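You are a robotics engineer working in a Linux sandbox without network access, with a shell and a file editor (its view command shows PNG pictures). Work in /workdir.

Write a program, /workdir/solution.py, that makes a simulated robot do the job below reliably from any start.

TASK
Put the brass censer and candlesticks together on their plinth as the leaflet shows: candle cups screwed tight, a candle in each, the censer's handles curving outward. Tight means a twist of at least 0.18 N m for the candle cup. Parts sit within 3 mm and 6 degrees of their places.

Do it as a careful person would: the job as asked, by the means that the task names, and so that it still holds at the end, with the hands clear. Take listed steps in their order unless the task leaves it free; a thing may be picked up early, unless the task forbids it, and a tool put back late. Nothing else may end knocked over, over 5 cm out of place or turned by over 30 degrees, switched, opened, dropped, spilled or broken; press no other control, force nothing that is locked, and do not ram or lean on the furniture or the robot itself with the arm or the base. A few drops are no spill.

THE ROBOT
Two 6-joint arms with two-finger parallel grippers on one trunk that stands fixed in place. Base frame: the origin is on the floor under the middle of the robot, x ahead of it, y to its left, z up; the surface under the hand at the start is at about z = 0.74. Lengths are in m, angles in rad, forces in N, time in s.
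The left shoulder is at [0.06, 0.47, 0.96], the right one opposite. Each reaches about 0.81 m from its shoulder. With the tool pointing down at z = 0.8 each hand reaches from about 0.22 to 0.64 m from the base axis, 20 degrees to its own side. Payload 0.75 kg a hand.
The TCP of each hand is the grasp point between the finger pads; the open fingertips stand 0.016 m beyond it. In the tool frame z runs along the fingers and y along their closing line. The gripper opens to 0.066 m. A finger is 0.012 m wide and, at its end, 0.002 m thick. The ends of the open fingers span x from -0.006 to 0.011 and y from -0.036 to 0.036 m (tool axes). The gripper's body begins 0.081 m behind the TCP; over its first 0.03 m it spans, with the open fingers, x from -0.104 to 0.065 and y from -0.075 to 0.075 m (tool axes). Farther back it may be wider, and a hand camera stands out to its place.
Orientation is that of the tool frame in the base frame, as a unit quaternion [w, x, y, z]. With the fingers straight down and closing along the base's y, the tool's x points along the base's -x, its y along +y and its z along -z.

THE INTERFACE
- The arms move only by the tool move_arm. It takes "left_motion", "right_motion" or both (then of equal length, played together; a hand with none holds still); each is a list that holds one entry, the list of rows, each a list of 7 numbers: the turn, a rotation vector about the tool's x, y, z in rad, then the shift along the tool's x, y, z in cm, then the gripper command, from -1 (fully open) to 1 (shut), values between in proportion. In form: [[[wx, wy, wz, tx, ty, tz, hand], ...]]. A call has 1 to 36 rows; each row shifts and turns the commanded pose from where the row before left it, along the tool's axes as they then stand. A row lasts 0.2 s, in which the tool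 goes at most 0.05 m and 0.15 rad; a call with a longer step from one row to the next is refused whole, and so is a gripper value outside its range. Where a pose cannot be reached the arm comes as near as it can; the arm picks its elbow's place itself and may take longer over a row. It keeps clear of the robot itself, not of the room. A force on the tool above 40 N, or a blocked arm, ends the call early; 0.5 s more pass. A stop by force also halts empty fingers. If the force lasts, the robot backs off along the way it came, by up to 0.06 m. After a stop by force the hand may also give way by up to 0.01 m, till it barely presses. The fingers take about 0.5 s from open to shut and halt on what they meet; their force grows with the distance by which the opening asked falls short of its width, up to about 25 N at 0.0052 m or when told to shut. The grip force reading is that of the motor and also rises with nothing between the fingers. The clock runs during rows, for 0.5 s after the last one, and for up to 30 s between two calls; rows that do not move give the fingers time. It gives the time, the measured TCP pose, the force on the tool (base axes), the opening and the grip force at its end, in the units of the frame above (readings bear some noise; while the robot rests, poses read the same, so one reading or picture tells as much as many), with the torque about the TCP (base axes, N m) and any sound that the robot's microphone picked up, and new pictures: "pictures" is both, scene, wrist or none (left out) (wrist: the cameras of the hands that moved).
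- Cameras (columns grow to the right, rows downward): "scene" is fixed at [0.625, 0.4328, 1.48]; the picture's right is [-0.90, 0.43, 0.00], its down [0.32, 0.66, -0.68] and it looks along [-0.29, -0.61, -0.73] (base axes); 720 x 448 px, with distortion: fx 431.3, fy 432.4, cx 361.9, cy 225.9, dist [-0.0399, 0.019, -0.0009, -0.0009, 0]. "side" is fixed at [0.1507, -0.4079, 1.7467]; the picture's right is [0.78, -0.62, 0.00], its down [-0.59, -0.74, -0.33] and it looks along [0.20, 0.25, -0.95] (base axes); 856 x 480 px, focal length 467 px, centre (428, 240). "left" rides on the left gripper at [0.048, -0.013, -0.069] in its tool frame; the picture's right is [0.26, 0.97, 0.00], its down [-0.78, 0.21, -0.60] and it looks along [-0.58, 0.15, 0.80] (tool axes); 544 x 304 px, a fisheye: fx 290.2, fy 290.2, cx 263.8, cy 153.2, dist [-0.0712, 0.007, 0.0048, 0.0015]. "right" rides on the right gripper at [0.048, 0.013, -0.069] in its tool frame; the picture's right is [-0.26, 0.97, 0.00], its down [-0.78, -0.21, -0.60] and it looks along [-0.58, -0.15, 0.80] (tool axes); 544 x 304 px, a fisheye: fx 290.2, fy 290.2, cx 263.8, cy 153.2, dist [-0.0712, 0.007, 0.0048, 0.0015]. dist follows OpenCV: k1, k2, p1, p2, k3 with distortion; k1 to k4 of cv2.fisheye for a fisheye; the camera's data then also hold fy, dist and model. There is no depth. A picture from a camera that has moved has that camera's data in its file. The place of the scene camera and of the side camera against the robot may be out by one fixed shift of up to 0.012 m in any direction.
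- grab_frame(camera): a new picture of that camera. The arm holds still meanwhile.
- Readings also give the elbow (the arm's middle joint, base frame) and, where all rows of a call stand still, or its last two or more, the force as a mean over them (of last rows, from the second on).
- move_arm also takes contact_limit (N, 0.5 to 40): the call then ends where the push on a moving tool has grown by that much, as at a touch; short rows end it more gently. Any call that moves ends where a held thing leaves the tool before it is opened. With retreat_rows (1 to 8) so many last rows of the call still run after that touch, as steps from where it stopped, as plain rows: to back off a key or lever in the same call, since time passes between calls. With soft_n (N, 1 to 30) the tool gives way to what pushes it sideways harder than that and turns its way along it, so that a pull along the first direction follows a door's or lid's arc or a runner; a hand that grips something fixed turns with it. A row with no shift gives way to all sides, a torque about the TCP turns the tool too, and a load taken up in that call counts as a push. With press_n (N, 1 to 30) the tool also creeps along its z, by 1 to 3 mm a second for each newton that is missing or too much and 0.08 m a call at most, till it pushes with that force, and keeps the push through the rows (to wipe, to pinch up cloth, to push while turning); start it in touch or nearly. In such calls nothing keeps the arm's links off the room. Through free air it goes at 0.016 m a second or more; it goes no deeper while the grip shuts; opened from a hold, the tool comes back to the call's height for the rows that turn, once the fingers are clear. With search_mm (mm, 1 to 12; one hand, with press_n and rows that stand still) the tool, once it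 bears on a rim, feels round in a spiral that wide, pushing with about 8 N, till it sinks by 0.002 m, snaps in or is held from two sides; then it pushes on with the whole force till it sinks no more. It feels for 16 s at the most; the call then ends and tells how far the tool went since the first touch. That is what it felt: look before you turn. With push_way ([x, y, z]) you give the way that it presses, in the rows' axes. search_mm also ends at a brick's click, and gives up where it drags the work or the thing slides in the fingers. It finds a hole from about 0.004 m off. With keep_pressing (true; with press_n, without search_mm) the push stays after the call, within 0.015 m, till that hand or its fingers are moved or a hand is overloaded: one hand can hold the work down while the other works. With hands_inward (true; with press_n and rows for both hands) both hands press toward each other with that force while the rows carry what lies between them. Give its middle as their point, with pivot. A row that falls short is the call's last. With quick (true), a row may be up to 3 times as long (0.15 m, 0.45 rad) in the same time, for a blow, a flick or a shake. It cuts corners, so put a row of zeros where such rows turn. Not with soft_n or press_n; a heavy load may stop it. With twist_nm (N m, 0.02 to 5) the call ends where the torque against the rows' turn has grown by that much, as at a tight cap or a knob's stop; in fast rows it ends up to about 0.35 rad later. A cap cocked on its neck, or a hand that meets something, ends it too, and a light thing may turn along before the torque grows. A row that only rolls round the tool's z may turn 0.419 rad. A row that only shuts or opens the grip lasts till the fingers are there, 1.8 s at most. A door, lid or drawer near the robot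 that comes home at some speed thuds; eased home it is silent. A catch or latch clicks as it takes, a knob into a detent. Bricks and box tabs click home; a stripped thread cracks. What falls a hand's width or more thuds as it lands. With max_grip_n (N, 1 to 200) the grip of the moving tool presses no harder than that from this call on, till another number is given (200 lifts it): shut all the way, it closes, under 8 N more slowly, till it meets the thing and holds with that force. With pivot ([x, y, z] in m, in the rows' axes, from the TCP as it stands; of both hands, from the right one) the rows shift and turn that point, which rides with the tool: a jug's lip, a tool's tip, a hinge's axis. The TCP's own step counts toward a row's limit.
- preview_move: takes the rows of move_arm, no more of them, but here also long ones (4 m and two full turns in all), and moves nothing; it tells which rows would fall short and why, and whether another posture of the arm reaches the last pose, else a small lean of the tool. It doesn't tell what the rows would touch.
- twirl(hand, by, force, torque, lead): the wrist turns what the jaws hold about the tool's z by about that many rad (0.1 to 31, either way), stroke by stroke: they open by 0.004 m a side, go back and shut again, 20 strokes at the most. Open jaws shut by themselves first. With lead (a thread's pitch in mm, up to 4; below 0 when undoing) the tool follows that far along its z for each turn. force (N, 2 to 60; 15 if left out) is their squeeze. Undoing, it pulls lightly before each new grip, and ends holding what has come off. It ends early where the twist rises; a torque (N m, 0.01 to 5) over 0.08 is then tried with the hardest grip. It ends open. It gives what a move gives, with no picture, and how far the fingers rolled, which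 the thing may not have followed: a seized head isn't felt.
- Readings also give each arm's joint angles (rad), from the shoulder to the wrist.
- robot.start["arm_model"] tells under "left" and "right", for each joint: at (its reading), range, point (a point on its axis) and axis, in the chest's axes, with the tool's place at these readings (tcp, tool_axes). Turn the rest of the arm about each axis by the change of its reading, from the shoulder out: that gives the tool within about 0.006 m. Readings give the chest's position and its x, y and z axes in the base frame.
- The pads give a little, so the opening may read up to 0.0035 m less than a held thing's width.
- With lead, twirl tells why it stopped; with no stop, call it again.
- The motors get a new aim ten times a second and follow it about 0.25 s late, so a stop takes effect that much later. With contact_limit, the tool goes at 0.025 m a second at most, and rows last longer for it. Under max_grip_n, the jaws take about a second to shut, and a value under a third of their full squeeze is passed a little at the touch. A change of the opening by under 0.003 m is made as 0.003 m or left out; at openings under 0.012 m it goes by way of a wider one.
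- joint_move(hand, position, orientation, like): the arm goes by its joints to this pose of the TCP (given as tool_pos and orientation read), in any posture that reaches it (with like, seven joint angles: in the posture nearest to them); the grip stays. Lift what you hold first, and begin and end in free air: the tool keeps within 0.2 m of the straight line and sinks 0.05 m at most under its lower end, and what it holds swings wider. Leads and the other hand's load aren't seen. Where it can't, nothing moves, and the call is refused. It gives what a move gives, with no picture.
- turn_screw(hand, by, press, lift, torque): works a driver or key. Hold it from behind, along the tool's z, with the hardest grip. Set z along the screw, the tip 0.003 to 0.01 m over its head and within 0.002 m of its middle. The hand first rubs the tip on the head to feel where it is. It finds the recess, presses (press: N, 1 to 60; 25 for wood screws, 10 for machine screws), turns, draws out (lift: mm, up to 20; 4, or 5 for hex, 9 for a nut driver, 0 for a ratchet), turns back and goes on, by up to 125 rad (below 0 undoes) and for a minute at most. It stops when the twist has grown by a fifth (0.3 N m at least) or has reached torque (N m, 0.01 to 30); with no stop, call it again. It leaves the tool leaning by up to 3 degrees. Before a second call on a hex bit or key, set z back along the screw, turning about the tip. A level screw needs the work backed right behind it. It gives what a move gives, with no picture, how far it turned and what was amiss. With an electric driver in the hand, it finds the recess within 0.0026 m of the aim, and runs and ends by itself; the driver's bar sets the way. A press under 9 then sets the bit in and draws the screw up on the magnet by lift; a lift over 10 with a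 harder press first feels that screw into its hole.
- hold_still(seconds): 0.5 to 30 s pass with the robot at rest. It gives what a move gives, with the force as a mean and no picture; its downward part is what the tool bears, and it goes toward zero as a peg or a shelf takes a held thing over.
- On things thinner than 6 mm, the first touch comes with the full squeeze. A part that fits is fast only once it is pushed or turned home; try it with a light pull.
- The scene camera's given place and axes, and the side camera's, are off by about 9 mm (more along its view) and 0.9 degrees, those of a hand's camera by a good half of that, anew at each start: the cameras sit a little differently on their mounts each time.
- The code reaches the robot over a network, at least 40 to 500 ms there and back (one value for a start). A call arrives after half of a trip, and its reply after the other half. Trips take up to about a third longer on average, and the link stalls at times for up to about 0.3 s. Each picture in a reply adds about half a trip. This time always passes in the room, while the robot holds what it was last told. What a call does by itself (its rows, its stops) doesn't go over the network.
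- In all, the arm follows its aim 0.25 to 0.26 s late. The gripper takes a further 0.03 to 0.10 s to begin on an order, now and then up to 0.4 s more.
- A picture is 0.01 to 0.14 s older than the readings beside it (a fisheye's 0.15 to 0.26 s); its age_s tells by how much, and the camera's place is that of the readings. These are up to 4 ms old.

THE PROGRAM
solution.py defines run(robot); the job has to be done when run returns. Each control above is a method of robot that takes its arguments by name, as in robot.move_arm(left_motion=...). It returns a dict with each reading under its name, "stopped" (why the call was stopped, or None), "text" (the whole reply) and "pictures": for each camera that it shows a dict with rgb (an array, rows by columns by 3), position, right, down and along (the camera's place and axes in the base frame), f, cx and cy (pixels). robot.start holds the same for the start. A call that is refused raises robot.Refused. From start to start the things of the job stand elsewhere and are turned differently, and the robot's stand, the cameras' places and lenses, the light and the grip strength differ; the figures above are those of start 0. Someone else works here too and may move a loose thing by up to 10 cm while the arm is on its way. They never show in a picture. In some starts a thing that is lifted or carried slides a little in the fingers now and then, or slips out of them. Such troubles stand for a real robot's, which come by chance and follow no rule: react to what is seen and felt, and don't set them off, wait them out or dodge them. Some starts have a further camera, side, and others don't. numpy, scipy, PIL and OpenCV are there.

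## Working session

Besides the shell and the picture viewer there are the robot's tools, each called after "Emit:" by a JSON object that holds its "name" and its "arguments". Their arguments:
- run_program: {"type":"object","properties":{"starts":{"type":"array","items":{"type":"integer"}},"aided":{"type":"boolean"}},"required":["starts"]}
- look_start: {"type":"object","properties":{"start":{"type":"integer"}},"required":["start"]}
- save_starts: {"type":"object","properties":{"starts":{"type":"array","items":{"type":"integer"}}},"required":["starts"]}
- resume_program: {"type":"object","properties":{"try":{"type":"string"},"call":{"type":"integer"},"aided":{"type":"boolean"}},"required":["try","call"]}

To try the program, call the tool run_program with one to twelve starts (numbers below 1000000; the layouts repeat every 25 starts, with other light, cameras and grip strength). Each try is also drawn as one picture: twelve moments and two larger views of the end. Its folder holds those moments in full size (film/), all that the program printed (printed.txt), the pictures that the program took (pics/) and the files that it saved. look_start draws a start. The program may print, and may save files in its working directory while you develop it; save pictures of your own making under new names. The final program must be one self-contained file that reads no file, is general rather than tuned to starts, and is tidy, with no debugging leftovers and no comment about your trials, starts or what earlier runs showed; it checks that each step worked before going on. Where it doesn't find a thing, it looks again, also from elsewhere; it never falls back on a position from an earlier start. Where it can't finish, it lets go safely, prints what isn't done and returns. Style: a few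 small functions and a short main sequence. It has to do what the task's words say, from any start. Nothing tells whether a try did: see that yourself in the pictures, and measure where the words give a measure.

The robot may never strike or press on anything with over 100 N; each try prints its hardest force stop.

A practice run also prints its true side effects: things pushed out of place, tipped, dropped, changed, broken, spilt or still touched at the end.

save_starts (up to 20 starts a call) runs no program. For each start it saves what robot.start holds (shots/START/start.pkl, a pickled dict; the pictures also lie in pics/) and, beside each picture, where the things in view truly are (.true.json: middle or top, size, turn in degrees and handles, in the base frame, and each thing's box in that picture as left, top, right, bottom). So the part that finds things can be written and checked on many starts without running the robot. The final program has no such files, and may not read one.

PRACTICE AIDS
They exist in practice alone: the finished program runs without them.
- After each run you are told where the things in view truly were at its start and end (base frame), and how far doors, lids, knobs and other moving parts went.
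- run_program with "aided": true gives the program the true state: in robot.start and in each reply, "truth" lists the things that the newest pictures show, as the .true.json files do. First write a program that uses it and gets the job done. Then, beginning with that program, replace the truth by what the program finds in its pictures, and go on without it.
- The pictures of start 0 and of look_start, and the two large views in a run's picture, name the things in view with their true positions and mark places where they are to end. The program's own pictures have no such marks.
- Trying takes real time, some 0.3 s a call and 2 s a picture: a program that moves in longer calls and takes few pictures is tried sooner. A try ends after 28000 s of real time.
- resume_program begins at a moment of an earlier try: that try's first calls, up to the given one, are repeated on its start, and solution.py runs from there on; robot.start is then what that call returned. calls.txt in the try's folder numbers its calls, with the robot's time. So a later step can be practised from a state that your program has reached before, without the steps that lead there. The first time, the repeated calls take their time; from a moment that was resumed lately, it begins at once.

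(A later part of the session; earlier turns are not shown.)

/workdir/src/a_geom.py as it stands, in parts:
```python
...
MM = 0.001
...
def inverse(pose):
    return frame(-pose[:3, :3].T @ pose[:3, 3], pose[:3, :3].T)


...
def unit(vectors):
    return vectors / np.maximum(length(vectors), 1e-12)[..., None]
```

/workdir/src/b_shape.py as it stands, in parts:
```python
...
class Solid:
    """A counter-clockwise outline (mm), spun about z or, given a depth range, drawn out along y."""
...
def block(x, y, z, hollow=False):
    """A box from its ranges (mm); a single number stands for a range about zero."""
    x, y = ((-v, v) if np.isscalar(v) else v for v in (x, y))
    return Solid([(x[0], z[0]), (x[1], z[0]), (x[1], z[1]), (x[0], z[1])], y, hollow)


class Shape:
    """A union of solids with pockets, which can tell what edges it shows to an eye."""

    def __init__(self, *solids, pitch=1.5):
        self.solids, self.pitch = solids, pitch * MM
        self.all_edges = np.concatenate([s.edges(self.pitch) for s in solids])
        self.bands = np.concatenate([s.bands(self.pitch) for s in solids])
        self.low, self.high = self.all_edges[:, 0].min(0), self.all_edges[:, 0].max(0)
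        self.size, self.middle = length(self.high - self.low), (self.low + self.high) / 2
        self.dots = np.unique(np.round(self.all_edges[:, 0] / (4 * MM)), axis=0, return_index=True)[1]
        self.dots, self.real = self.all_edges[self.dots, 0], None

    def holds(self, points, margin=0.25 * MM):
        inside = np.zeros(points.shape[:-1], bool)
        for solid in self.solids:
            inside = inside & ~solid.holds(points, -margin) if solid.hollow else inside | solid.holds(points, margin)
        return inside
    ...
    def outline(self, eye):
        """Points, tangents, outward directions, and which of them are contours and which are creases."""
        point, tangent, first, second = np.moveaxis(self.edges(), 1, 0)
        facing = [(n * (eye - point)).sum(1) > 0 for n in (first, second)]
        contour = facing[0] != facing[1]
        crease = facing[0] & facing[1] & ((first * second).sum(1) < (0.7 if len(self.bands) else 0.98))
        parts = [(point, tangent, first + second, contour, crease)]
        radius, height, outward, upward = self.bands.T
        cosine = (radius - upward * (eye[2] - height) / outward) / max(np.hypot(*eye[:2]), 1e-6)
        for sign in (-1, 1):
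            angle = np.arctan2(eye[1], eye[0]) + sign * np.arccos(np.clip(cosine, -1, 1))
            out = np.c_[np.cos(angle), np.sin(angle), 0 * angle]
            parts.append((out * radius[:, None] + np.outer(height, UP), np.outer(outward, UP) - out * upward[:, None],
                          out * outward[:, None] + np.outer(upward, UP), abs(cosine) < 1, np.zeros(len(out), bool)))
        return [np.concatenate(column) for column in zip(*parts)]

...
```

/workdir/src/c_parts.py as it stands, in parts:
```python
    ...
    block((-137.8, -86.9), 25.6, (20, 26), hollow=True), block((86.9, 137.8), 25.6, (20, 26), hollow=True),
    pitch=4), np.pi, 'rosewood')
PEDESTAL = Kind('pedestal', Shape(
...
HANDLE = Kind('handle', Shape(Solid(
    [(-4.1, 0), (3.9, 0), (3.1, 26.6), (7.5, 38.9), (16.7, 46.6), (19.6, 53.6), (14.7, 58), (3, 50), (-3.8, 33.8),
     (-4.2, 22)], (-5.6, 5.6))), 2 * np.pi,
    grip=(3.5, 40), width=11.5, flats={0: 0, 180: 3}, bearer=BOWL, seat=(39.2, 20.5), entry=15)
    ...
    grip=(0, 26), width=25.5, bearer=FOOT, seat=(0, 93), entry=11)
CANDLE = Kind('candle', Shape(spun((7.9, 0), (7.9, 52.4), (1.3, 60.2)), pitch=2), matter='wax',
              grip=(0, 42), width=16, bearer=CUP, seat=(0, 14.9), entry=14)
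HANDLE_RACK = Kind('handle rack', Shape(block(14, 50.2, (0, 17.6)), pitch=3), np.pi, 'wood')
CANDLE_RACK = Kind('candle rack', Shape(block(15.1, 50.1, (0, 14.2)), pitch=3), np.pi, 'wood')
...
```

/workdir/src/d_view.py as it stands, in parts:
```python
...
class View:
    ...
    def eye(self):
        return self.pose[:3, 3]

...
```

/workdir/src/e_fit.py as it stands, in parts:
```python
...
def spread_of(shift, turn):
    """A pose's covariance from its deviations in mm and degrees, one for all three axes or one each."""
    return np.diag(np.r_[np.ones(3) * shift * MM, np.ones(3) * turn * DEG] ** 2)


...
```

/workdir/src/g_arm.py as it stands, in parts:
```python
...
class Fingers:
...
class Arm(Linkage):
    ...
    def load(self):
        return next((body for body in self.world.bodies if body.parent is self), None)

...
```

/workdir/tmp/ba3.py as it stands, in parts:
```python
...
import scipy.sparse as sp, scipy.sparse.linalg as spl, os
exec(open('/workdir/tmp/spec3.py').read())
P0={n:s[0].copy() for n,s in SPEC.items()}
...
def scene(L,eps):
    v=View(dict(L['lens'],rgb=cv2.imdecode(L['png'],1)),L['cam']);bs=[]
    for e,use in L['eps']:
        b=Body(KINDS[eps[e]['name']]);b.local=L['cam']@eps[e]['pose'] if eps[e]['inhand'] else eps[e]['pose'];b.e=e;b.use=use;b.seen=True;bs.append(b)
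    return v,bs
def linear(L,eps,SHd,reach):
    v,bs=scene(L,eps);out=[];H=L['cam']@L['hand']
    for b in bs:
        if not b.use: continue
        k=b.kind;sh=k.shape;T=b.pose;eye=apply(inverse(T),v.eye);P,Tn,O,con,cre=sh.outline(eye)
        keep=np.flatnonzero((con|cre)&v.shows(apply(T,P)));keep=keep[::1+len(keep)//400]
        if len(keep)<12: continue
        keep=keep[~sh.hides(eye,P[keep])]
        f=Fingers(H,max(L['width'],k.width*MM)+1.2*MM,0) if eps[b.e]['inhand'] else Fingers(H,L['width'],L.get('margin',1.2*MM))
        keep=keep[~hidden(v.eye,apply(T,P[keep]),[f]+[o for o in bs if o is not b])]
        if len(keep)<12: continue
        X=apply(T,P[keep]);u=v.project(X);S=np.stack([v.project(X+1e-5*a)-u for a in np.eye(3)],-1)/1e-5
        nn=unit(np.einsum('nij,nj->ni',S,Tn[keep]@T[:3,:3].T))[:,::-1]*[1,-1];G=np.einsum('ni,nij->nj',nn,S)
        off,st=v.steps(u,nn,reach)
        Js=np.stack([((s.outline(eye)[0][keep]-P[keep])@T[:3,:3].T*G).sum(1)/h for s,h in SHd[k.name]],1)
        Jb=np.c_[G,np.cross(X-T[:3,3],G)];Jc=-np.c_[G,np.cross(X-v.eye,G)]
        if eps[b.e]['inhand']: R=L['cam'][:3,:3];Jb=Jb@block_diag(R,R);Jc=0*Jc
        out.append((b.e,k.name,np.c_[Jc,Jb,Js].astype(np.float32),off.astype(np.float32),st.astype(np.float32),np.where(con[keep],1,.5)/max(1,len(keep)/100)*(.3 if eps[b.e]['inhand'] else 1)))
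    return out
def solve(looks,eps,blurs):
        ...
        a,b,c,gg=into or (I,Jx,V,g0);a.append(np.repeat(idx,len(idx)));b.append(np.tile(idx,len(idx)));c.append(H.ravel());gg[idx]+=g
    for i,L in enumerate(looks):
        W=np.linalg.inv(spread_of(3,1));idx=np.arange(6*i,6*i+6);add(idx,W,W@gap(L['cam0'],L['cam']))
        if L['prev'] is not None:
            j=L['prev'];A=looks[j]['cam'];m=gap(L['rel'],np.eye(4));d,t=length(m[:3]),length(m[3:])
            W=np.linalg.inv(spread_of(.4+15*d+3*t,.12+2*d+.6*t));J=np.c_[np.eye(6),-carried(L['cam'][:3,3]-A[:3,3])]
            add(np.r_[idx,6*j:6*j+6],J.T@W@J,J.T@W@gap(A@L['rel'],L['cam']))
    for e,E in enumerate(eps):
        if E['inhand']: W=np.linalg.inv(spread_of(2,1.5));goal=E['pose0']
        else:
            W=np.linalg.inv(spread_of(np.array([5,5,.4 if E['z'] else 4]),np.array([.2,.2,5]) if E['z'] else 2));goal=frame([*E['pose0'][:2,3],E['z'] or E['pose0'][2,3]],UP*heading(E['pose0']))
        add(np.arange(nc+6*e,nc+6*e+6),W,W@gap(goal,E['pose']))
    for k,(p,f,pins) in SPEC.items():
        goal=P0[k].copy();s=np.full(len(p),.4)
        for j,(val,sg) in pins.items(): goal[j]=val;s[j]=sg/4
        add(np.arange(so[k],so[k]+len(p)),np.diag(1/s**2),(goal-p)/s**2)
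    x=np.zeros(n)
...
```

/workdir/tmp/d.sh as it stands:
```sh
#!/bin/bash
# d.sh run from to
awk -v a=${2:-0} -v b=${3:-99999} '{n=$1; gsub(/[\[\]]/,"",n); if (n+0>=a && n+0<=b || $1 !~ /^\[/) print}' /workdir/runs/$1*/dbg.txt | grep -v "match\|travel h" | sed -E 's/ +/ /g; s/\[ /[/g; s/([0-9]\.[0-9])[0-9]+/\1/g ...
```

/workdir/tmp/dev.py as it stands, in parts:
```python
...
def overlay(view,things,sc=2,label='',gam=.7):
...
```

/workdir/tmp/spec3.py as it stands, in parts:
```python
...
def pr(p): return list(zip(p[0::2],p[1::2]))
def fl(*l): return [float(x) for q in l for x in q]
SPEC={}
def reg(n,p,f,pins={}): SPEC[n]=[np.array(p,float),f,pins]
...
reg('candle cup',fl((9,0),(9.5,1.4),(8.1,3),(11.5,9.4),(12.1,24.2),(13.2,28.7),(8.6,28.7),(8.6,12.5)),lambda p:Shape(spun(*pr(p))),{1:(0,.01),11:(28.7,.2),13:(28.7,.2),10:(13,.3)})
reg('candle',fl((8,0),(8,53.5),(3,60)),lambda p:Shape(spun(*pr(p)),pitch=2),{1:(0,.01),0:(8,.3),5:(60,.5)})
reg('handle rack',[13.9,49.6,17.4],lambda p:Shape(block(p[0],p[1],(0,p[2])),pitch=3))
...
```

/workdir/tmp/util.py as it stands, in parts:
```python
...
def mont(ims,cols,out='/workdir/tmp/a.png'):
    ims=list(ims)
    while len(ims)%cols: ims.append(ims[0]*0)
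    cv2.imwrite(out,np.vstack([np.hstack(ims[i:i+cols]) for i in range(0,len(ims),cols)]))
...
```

View /workdir/tmp/a.png

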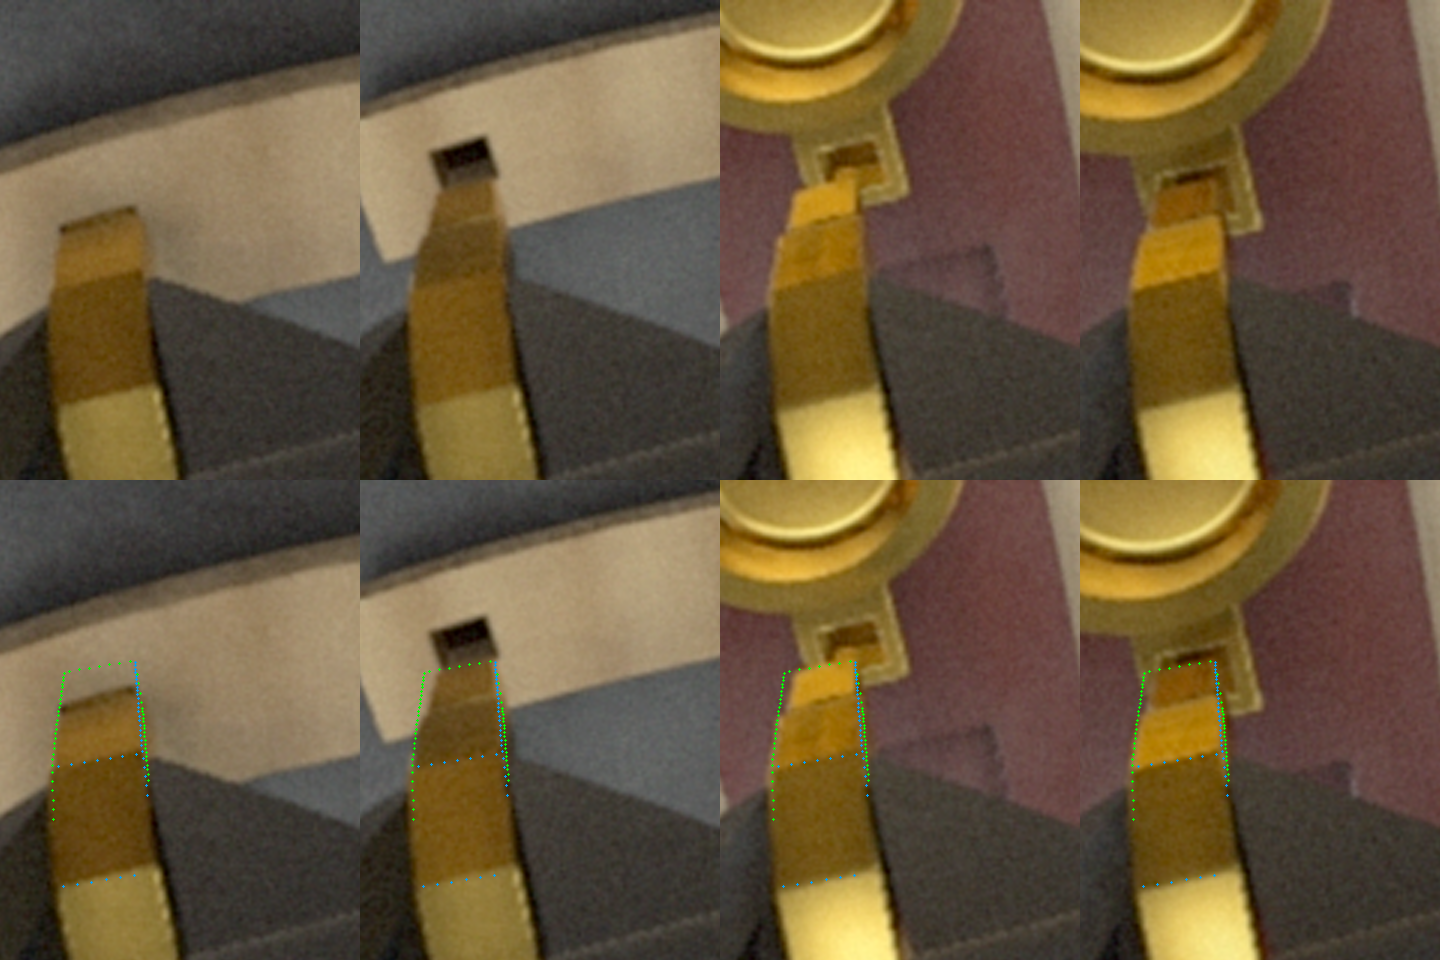

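```bash
cd /workdir/tmp; cat > t.py <<'E'
from ba3 import *
import ba3
looks,eps,PS=pickle.load(open('/workdir/tmp/ba3.pkl','rb'))
for k in SPEC:
    if k!='handle': SPEC[k][0]=PS[k]
reg('handle',[5.6,3.8,4.7,14.5,-4.5,4]+fl((3.1,26.6),(7.5,38.9),(16.7,46.6),(19.6,53.6),(14.7,58),(3,50),(-3.8,33.8)),lambda p:Shape(block(p[1],p[2],(0,p[3])),Solid([(p[4],p[3]),(p[5],p[3])]+pr(p[6:]),(-p[0],p[0]))),{})
P0['handle']=SPEC['handle'][0].copy()
for E in eps:
    if E['name']=='handle' and E['inhand']: E['pose']=E['pose0'].copy()
for blurs in ([2]*4+[1.5]*6,[1.5]*4+[1.2]*8,[1.2]*12,[1.2]*4+[1]*8,[1]*12): solve(looks,eps,blurs)
print(SPEC['handle'][0].round(1).tolist(),SPEC['bowl'][0].round(1).tolist())
ims=[]
KINDS['handle'].shape=SPEC['handle'][1](SPEC['handle'][0])
for L in looks:
    if L['file'].startswith('old'): continue
    v,bs=scene(L,eps);H=L['cam']@L['hand']
    for b in bs:
        if eps[b.e]['inhand'] and b.kind is HANDLE:
            b.pads=Fingers(H,max(L['width'],b.kind.width*MM)+1.2*MM,0)
            print(L['file'],(inverse(H)@b.pose)[:3,3]*1000,L['width'])
            ims.append(np.ascontiguousarray(overlay(v,[b.pads]+bs,3,'')[0:480,640:1000]))
mont([ims[i] for i in (1,3,5,7)],4)
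pickle.dump((looks,eps,{k:s[0] for k,s in SPEC.items()}),open('/workdir/tmp/ba4.pkl','wb'))
E
python t.py | tail -7
```

```text
/workdir/runs/014_start0/look_0196.pkl [ 5.85 -1.29 53.56] 0.011
/workdir/runs/014_start0/look_0198.pkl [ 5.85 -1.29 53.56] 0.011
/workdir/runs/014_start0/look_0200.pkl [ 5.85 -1.29 53.56] 0.011
/workdir/runs/014_start0/look_0202.pkl [ 5.85 -1.29 53.56] 0.011
/workdir/runs/014_start0/look_0217.pkl [ 5.85 -1.29 53.56] 0.011
/workdir/runs/014_start0/look_0233.pkl [-0.8   1.41 49.41] 0.011
/workdir/runs/016_start0/look_0235.pkl [ 5.2  -0.41 52.38] 0.011
```

View /workdir/tmp/a.png

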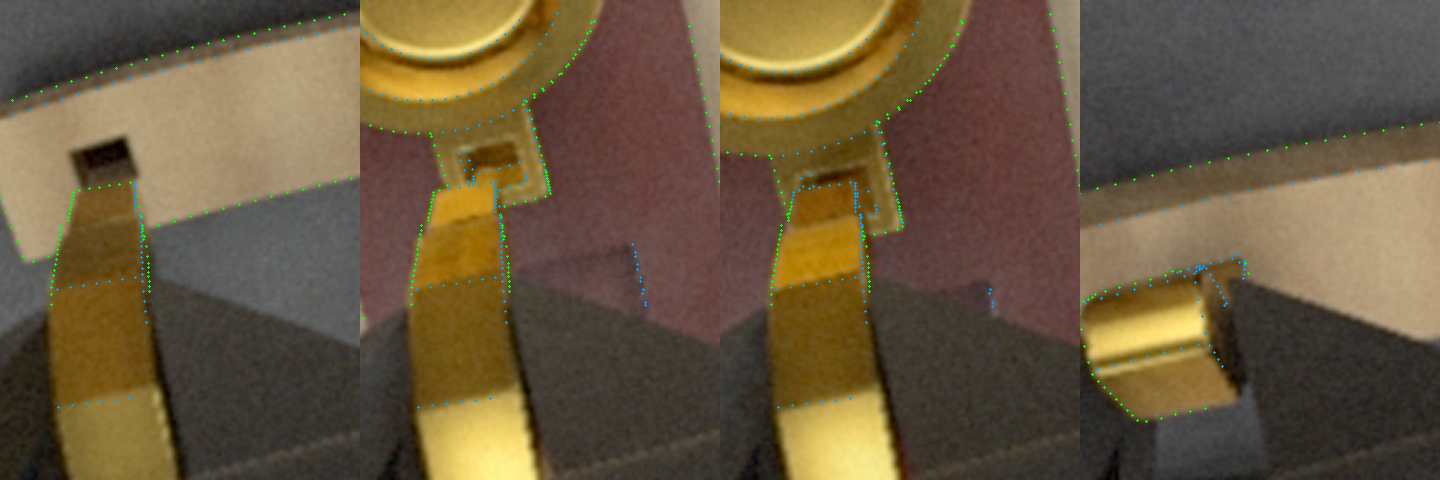

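```bash
cd /workdir/tmp; python -c "
import pickle,numpy as np
l,e,P=pickle.load(open('ba4.pkl','rb'));print(P['handle'].round(1).tolist(),P['bowl'].round(1).tolist())
for n in (189,191,202,217): print([(b[4][:3,3]*1000).round(1) for b in pickle.load(open('/workdir/runs/014_start0/look_%04d.pkl'%n,'rb'))['bodies'] if b[3]=='hand'])
s,L=pickle.load(open('/workdir/runs/016_start0/log.pkl','rb'))
for n,k,r in L[11:18]: print(r['clock'],r['right_gripper_width'],r['right_finger_force'],r['right_tool_pos'],r['stopped'])
print(L[15][2]['text'][-300:]); print(L[15][2].keys())
"; ./d.sh 014 180 221 | grep -v " look\|line"
```

```text
[5.6, 4.2, 4.8, 14.0, -4.2, 3.6, 3.8, 27.7, 8.5, 39.5, 17.8, 47.2, 20.1, 54.3, 15.1, 58.2, 3.5, 50.2, -3.2, 34.1] [47.0, 8.9, 18.1, 35.6, 34.9, 43.6, 5.2, 20.5, 16.6, -0.0, 17.9, 3.3, 29.6, 15.6, 30.0, 23.2, 30.0, 32.7, 24.8, 41.6, 27.2, 49.9, 21.5, 50.0, 19.3, 18.4]
[array([ 6.6, -0. , 49.2])]
[array([ 6.6, -0. , 49.2])]
[array([ 7.4, -0.7, 50.2])]
[array([ 7.4, -0.7, 50.2])]
463.0 0.028 0.1 [0.4766, -0.449, 0.7993] None
464.9 0.011 25.3 [0.4763, -0.4489, 0.7993] None
465.9 0.011 24.9 [0.4762, -0.4488, 0.7993] None
468.4 0.012 0.0 [0.4753, -0.4499, 0.8338] None
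469.6 0.0 19.6 [0.4756, -0.4497, 0.8346] stopped in row 1 (right hand): the held thing left the tool; the commanded pose is now the measured one
472.3 0.0 19.7 [0.4755, -0.4506, 0.9289] None
475.4 0.0 19.0 [0.4424, -0.2495, 0.9281] None
lbow: [0.2319, -0.4628, 1.2129]
right joints allow a turn about the tool's z of: [1.396, -4.712]
chest position: [0.0001, 0.0, 0.96]
chest axes: [[1.0, 0.0, 0.0], [0.0, 1.0, 0.0], [0.0, 0.0, 1.0]]
stopped in row 1 (right hand): the held thing left the tool; the commanded pose is now the measured one
dict_keys(['stopped', 'text', 'clock', 'left_tool_pos', 'left_orientation', 'left_contact_force', 'left_mean force', 'left_moment', 'left_gripper_width', 'left_finger_force', 'left_joint angles', 'left_elbow', 'right_tool_pos', 'right_orientation', 'right_contact_force', 'right_mean force', 'right_moment', 'right_gripper_width', 'right_finger_force', 'right_joint angles', 'right_elbow', "right joints allow a turn about the tool's z of", 'chest position', 'chest axes', 'stopped in row 1 (right hand)'])
[186] pick off [-0.5 0.1 -1.4 0.3 0.0 0.3]
[188] closed 11.0 25.0 [0.0 -0.1 -0.2 -0.1 0.0 0.1]
[189] in hand None [0. 0. 0. 0. 0. 0.] 11.0
[191] in hand False [0. 0. 0. 0. 0. 0.] 11.0
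[199] hover off [-0.2 -0.1 1.2 0.1 -0.1 -0.0]
[201] hover off [0.9 -0.0 -0.3 0.0 0.0 -0.1]
[204] down [1.4 1.5 15.4 -0.0 -0.3 0.7] [-2. 5. 4. 1. 9. 1.]
[205] down [-0.4 0.1 10.8 -0.6 0.2 0.9] [-2. -4. 5. 1. 4. 4.]
[206] down [0.0 0.4 10.2 0.0 -0.2 0.2] [-0. 5. 4. 3. -5. 2.]
[207] down [-0.7 0.7 5.2 0.1 -0.1 -0.0] [0. 4. -5. -2. 4. -2.]
[208] down [-1.0 0.7 2.2 0.1 -0.1 -0.0] [-1. 3. -4. -4. 5. -2.]
[209] down [-1.3 0.5 0.4 0.0 0.0 0.0] [-1. 5. -4. -4. 5. 0.]
[210] down [-1.0 0.4 -0.4 0.0 0.0 0.0] [-1. 6. -4. -4. 5. 0.]
[211] down [-1.1 0.6 -2.2 -0.0 0.1 0.2] [-1. 8. -4. -4. 7. 4.]
[212] down [-1.1 0.6 -2.4 -0.0 0.1 0.2] [-1. 8. -4. -6. 8. 5.]
[213] down [-1.3 0.7 -3.4 -0.0 0.4 0.2] [-1. 5. 1. -6. 5. 4.]
[214] down [-1.3 0.8 -3.6 -0.0 0.4 0.2] [-1. 7. 1. -6. 3. 2.]
[215] down [-1.3 0.8 -4.1 -0.0 0.4 0.2] [-1. 11. 1. -6. 5. 2.]
[217] lowered 0 [-1.1 0.7 -2.5 0. 0.0 -0.6]
[221] left True [-0.2 1.2 -2.3 -1.8 -1.2 -1.1]
[221] state saved handle
[221] plan right handle pitch 0 strain 0.5
 try: main(Spy(robot))
 ~~~~^^^^^^^^^^^^
 job.fit_one(kind, bearer, seat)
 ~~~~~~~~~~~^^^^^^^^^^^^^^^^^^^^
 pick(self.right, part, grasp)
 ~~~~^^^^^^^^^^^^^^^^^^^^^^^^^
 arm.glide(raised(arm.pose, 0.0), 0.3)
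 ~~~~~~~~~^^^^^^^^^^^^^^^^^^^^^^^^^^^^^^
 ~~~~~~~~~~~^^^^^^^^^^^^^^^^^^^^^^^^^^^^^^^^^^^^^^
 raise Trouble(f'the {self.side} arm was stopped: {self.reply["stopped"]}')
<run_path>.Trouble: the right arm was stopped: stopped in row 7 (right hand): the held thing left the tool; the commanded pose is now the measured one
```

```bash
cd /workdir/tmp; python - <<'E'
s=open('ba3.py').read()
s=s.replace("if E['inhand']: W=np.linalg.inv(spread_of(2,1.5));goal=E['pose0']","if E['inhand']: W=np.linalg.inv(E.get('S',spread_of(2,1.5)));goal=E['pose0']")
s=s.replace("(.3 if eps[b.e]['inhand'] else 1)","(eps[b.e].get('w',.3) if eps[b.e]['inhand'] else 1)")
open('ba3.py','w').write(s)
s=open('t.py').read()
s=s.replace("""for E in eps:
    if E['name']=='handle' and E['inhand']: E['pose']=E['pose0'].copy()
""","""for L in looks:
  for e,_ in L['eps']:
    E=eps[e]
    if E['name']=='handle' and E['inhand']:
        loc=inverse(L['hand'])@E['pose0'];print(loc[:3,3]*1000)
        if loc[0,3]>.003 and 'S' not in E: loc[:3,3]=[loc[0,3]-.0003,0,.0483];E['pose0']=L['hand']@loc;E['S']=spread_of(.25,.4);E['w']=1.5
        E['pose']=E['pose0'].copy()
""").replace("for blurs in (","for blurs in ([3]*4+[2]*6,[2]*8,")
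open('t.py','w').write(s)
E
python t.py | tail -11
```

```text
1 {'plin': 81, 'bowl': 78, 'rack': 76, 'pede': 81, 'lid': 75, 'hand': 80, 'cup': 77, 'stem': 76, 'pan': 77, 'foot': 78, 'fini': 77, 'cand': 80}
[5.7, 4.4, 4.7, 14.1, -3.7, 4.0, 3.9, 27.3, 8.4, 39.1, 17.8, 46.9, 19.8, 53.4, 15.3, 57.4, 3.7, 50.0, -3.1, 33.8] [47.0, 8.9, 18.1, 35.6, 34.9, 43.6, 5.2, 20.5, 16.4, -0.0, 17.9, 3.3, 29.6, 15.8, 30.0, 23.2, 30.0, 32.5, 24.7, 41.4, 27.2, 49.9, 21.5, 50.0, 19.3, 18.3]
/workdir/runs/014_start0/look_0189.pkl [ 6.59 -0.54 50.06] 0.011
/workdir/runs/014_start0/look_0191.pkl [ 6.59 -0.54 50.06] 0.011
/workdir/runs/014_start0/look_0196.pkl [ 6.59 -0.54 50.06] 0.011
/workdir/runs/014_start0/look_0198.pkl [ 6.59 -0.54 50.06] 0.011
/workdir/runs/014_start0/look_0200.pkl [ 6.59 -0.54 50.06] 0.011
/workdir/runs/014_start0/look_0202.pkl [ 6.59 -0.54 50.06] 0.011
/workdir/runs/014_start0/look_0217.pkl [ 6.59 -0.54 50.06] 0.011
/workdir/runs/014_start0/look_0233.pkl [-0.38  1.37 49.27] 0.011
/workdir/runs/016_start0/look_0235.pkl [ 5.79 -0.48 49.62] 0.011
```

View /workdir/tmp/a.png

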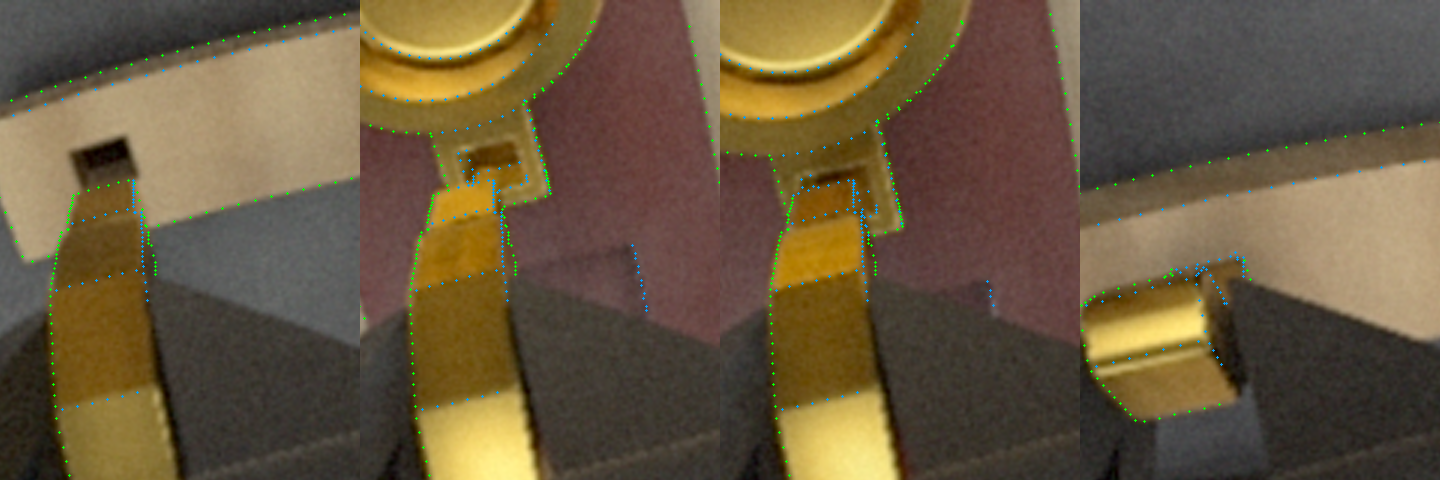

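```bash
cd /workdir; python - <<'E'
s=open('src/b_shape.py').read()
s=s.replace('''    """A union of solids with pockets, which can tell what edges it shows to an eye."""

    def __init__(self, *solids, pitch=1.5):
        self.solids, self.pitch = solids, pitch * MM
''','''    """A union of solids with pockets, which can tell what edges it shows to an eye.

    A polished face does not show where it is seen at a grazing angle, since it then mirrors what lies behind.
    """

    def __init__(self, *solids, pitch=1.5, polished=True):
        self.solids, self.pitch, self.grazing = solids, pitch * MM, 0.11 * polished
''')
s=s.replace("facing = [(n * (eye - point)).sum(1) > 0 for n in (first, second)]","facing = [(n * unit(eye - point)).sum(1) > self.grazing for n in (first, second)]")
open('src/b_shape.py','w').write(s)
s=open('src/c_parts.py').read()
s=s.replace("    pitch=4), np.pi, 'rosewood')","    pitch=4, polished=False), np.pi, 'rosewood')").replace("pitch=3), np.pi, 'wood')","pitch=3, polished=False), np.pi, 'wood')").replace("(1.3, 60.2)), pitch=2)","(1.3, 60.2)), pitch=2, polished=False)")
open('src/c_parts.py','w').write(s)
s=open('tmp/spec3.py').read()
s=s.replace("pitch=4)","pitch=4,polished=False)").replace("pitch=3)","pitch=3,polished=False)").replace("pitch=2),{1:(0,.01),0:(8","pitch=2,polished=False),{1:(0,.01),0:(8")
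open('tmp/spec3.py','w').write(s)
E
cd tmp; sed -i "s/^print(SPEC\['handle'\].*/print([(k,SPEC[k][0].round(1).tolist()) for k in ('handle','pedestal','candlestick foot')])/" t.py; python t.py | tail -11
```

```text
1 {'plin': 81, 'bowl': 78, 'rack': 76, 'pede': 81, 'lid': 75, 'hand': 80, 'cup': 78, 'stem': 76, 'pan': 77, 'foot': 78, 'fini': 76, 'cand': 80}
[('handle', [5.7, 4.2, 4.8, 13.7, -4.0, 4.0, 4.0, 27.7, 8.6, 39.3, 18.2, 47.2, 20.1, 54.3, 15.4, 57.7, 3.6, 49.9, -3.1, 33.7]), ('pedestal', [28.9, 21.9, 13.2, 18.5, 7.7, 4.6, 46.3, 19.7, 17.1, 12.7, 22.0, 12.9, 27.2, 17.5, 33.7]), ('candlestick foot', [24.8, 14.2, 21.3, 3.0, 103.9, 21.7, 17.6, 16.6, 20.8, 17.1, 25.9])]
/workdir/runs/014_start0/look_0189.pkl [ 7.23  0.14 49.05] 0.011
/workdir/runs/014_start0/look_0191.pkl [ 7.23  0.14 49.05] 0.011
/workdir/runs/014_start0/look_0196.pkl [ 7.23  0.14 49.05] 0.011
/workdir/runs/014_start0/look_0198.pkl [ 7.23  0.14 49.05] 0.011
/workdir/runs/014_start0/look_0200.pkl [ 7.23  0.14 49.05] 0.011
/workdir/runs/014_start0/look_0202.pkl [ 7.23  0.14 49.05] 0.011
/workdir/runs/014_start0/look_0217.pkl [ 7.23  0.14 49.05] 0.011
/workdir/runs/014_start0/look_0233.pkl [-0.75  1.32 49.8 ] 0.011
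/workdir/runs/016_start0/look_0235.pkl [ 5.97 -0.17 49.38] 0.011
```

```bash
cd /workdir && ls && ls src tmp runs && wc -l src/*.py && cat build.py
```

```text
build.py
pics
runs
shots
solution.py
src
start0
tmp
runs:
003_start0
004_start25
005_start25
006_start2
009_start10
010_start1
010_start12
010_start7
011_start0
012_start0
013_start0
014_start0
015_start0
016_start0
017_start0
018_start0

src:
a_geom.py
b_shape.py
c_parts.py
d_view.py
e_fit.py
f_world.py
g_arm.py
h_travel.py
i_find.py
j_search.py
k_handle.py
m_job.py
z_harness.py

tmp:
a.png
b.png
ba.pkl
ba.py
ba2.py
ba3.pkl
ba3.py
ba3v.py
ba4.pkl
base0.py
bias.py
c.png
col.pkl
col.py
d.sh
dev.py
e1.py
e2.py
e3.py
exp.py
fake.py
fing.py
fing2.py
jl.py
k1.py
kin.py
lagfit.py
lay.py
lk.py
looks.py
plot.py
slide.py
slide2.py
spec3.py
specs.py
sv.py
t.py
util.py
   74 src/a_geom.py
  140 src/b_shape.py
   72 src/c_parts.py
   71 src/d_view.py
  138 src/e_fit.py
  121 src/f_world.py
  311 src/g_arm.py
   60 src/h_travel.py
   97 src/i_find.py
   75 src/j_search.py
  182 src/k_handle.py
   99 src/m_job.py
   49 src/z_harness.py
 1489 total
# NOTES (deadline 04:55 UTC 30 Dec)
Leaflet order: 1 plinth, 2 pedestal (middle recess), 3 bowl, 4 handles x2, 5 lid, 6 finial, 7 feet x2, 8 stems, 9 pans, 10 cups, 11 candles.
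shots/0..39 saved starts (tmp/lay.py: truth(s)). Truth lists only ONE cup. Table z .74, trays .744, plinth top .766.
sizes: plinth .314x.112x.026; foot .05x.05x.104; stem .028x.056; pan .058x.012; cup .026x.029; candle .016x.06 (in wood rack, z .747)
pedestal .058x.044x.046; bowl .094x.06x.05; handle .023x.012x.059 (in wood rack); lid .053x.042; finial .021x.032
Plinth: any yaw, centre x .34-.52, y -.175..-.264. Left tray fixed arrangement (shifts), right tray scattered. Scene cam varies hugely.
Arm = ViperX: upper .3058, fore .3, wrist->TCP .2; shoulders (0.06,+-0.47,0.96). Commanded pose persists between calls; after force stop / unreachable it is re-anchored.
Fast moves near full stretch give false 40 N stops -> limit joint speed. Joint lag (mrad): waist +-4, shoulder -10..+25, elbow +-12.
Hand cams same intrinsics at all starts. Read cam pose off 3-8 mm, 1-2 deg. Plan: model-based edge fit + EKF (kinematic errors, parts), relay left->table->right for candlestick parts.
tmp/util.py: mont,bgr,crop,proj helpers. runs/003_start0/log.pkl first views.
Avoid wrist singularity (wrist pitch joint < .3): it flips and arm goes wild. Real time ~2 s/picture.
"""python build.py [experiment.py | RUN:CALL]...: dev build; python build.py final: tidy build."""
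import glob, re, sys
src = ''.join(open(f).read() for f in sorted(glob.glob('/workdir/src/[a-y]_*.py')))
if 'final' in sys.argv:
    src = ''.join(l for l in src.splitlines(True) if not l.lstrip().startswith('dbg(') and not l.rstrip().endswith('# dbg')).rstrip() + '\n'
else:
    src = src.replace('job = Job(robot)', 'job = resumed(robot)')
    src += '\nmain = run\n' + open('/workdir/src/z_harness.py').read()
    for arg in sys.argv[1:]:
        if ':' in arg: src += 'RESUME = (%r, %s)\n' % (glob.glob('/workdir/runs/%s*' % arg.split(':')[0])[0].split('/')[-1], arg.split(':')[1])
        else: src += open(arg).read()
compile(src, 'solution.py', 'exec')
open('/workdir/solution.py', 'w').write(src); print(len(src.splitlines()), 'lines')
```

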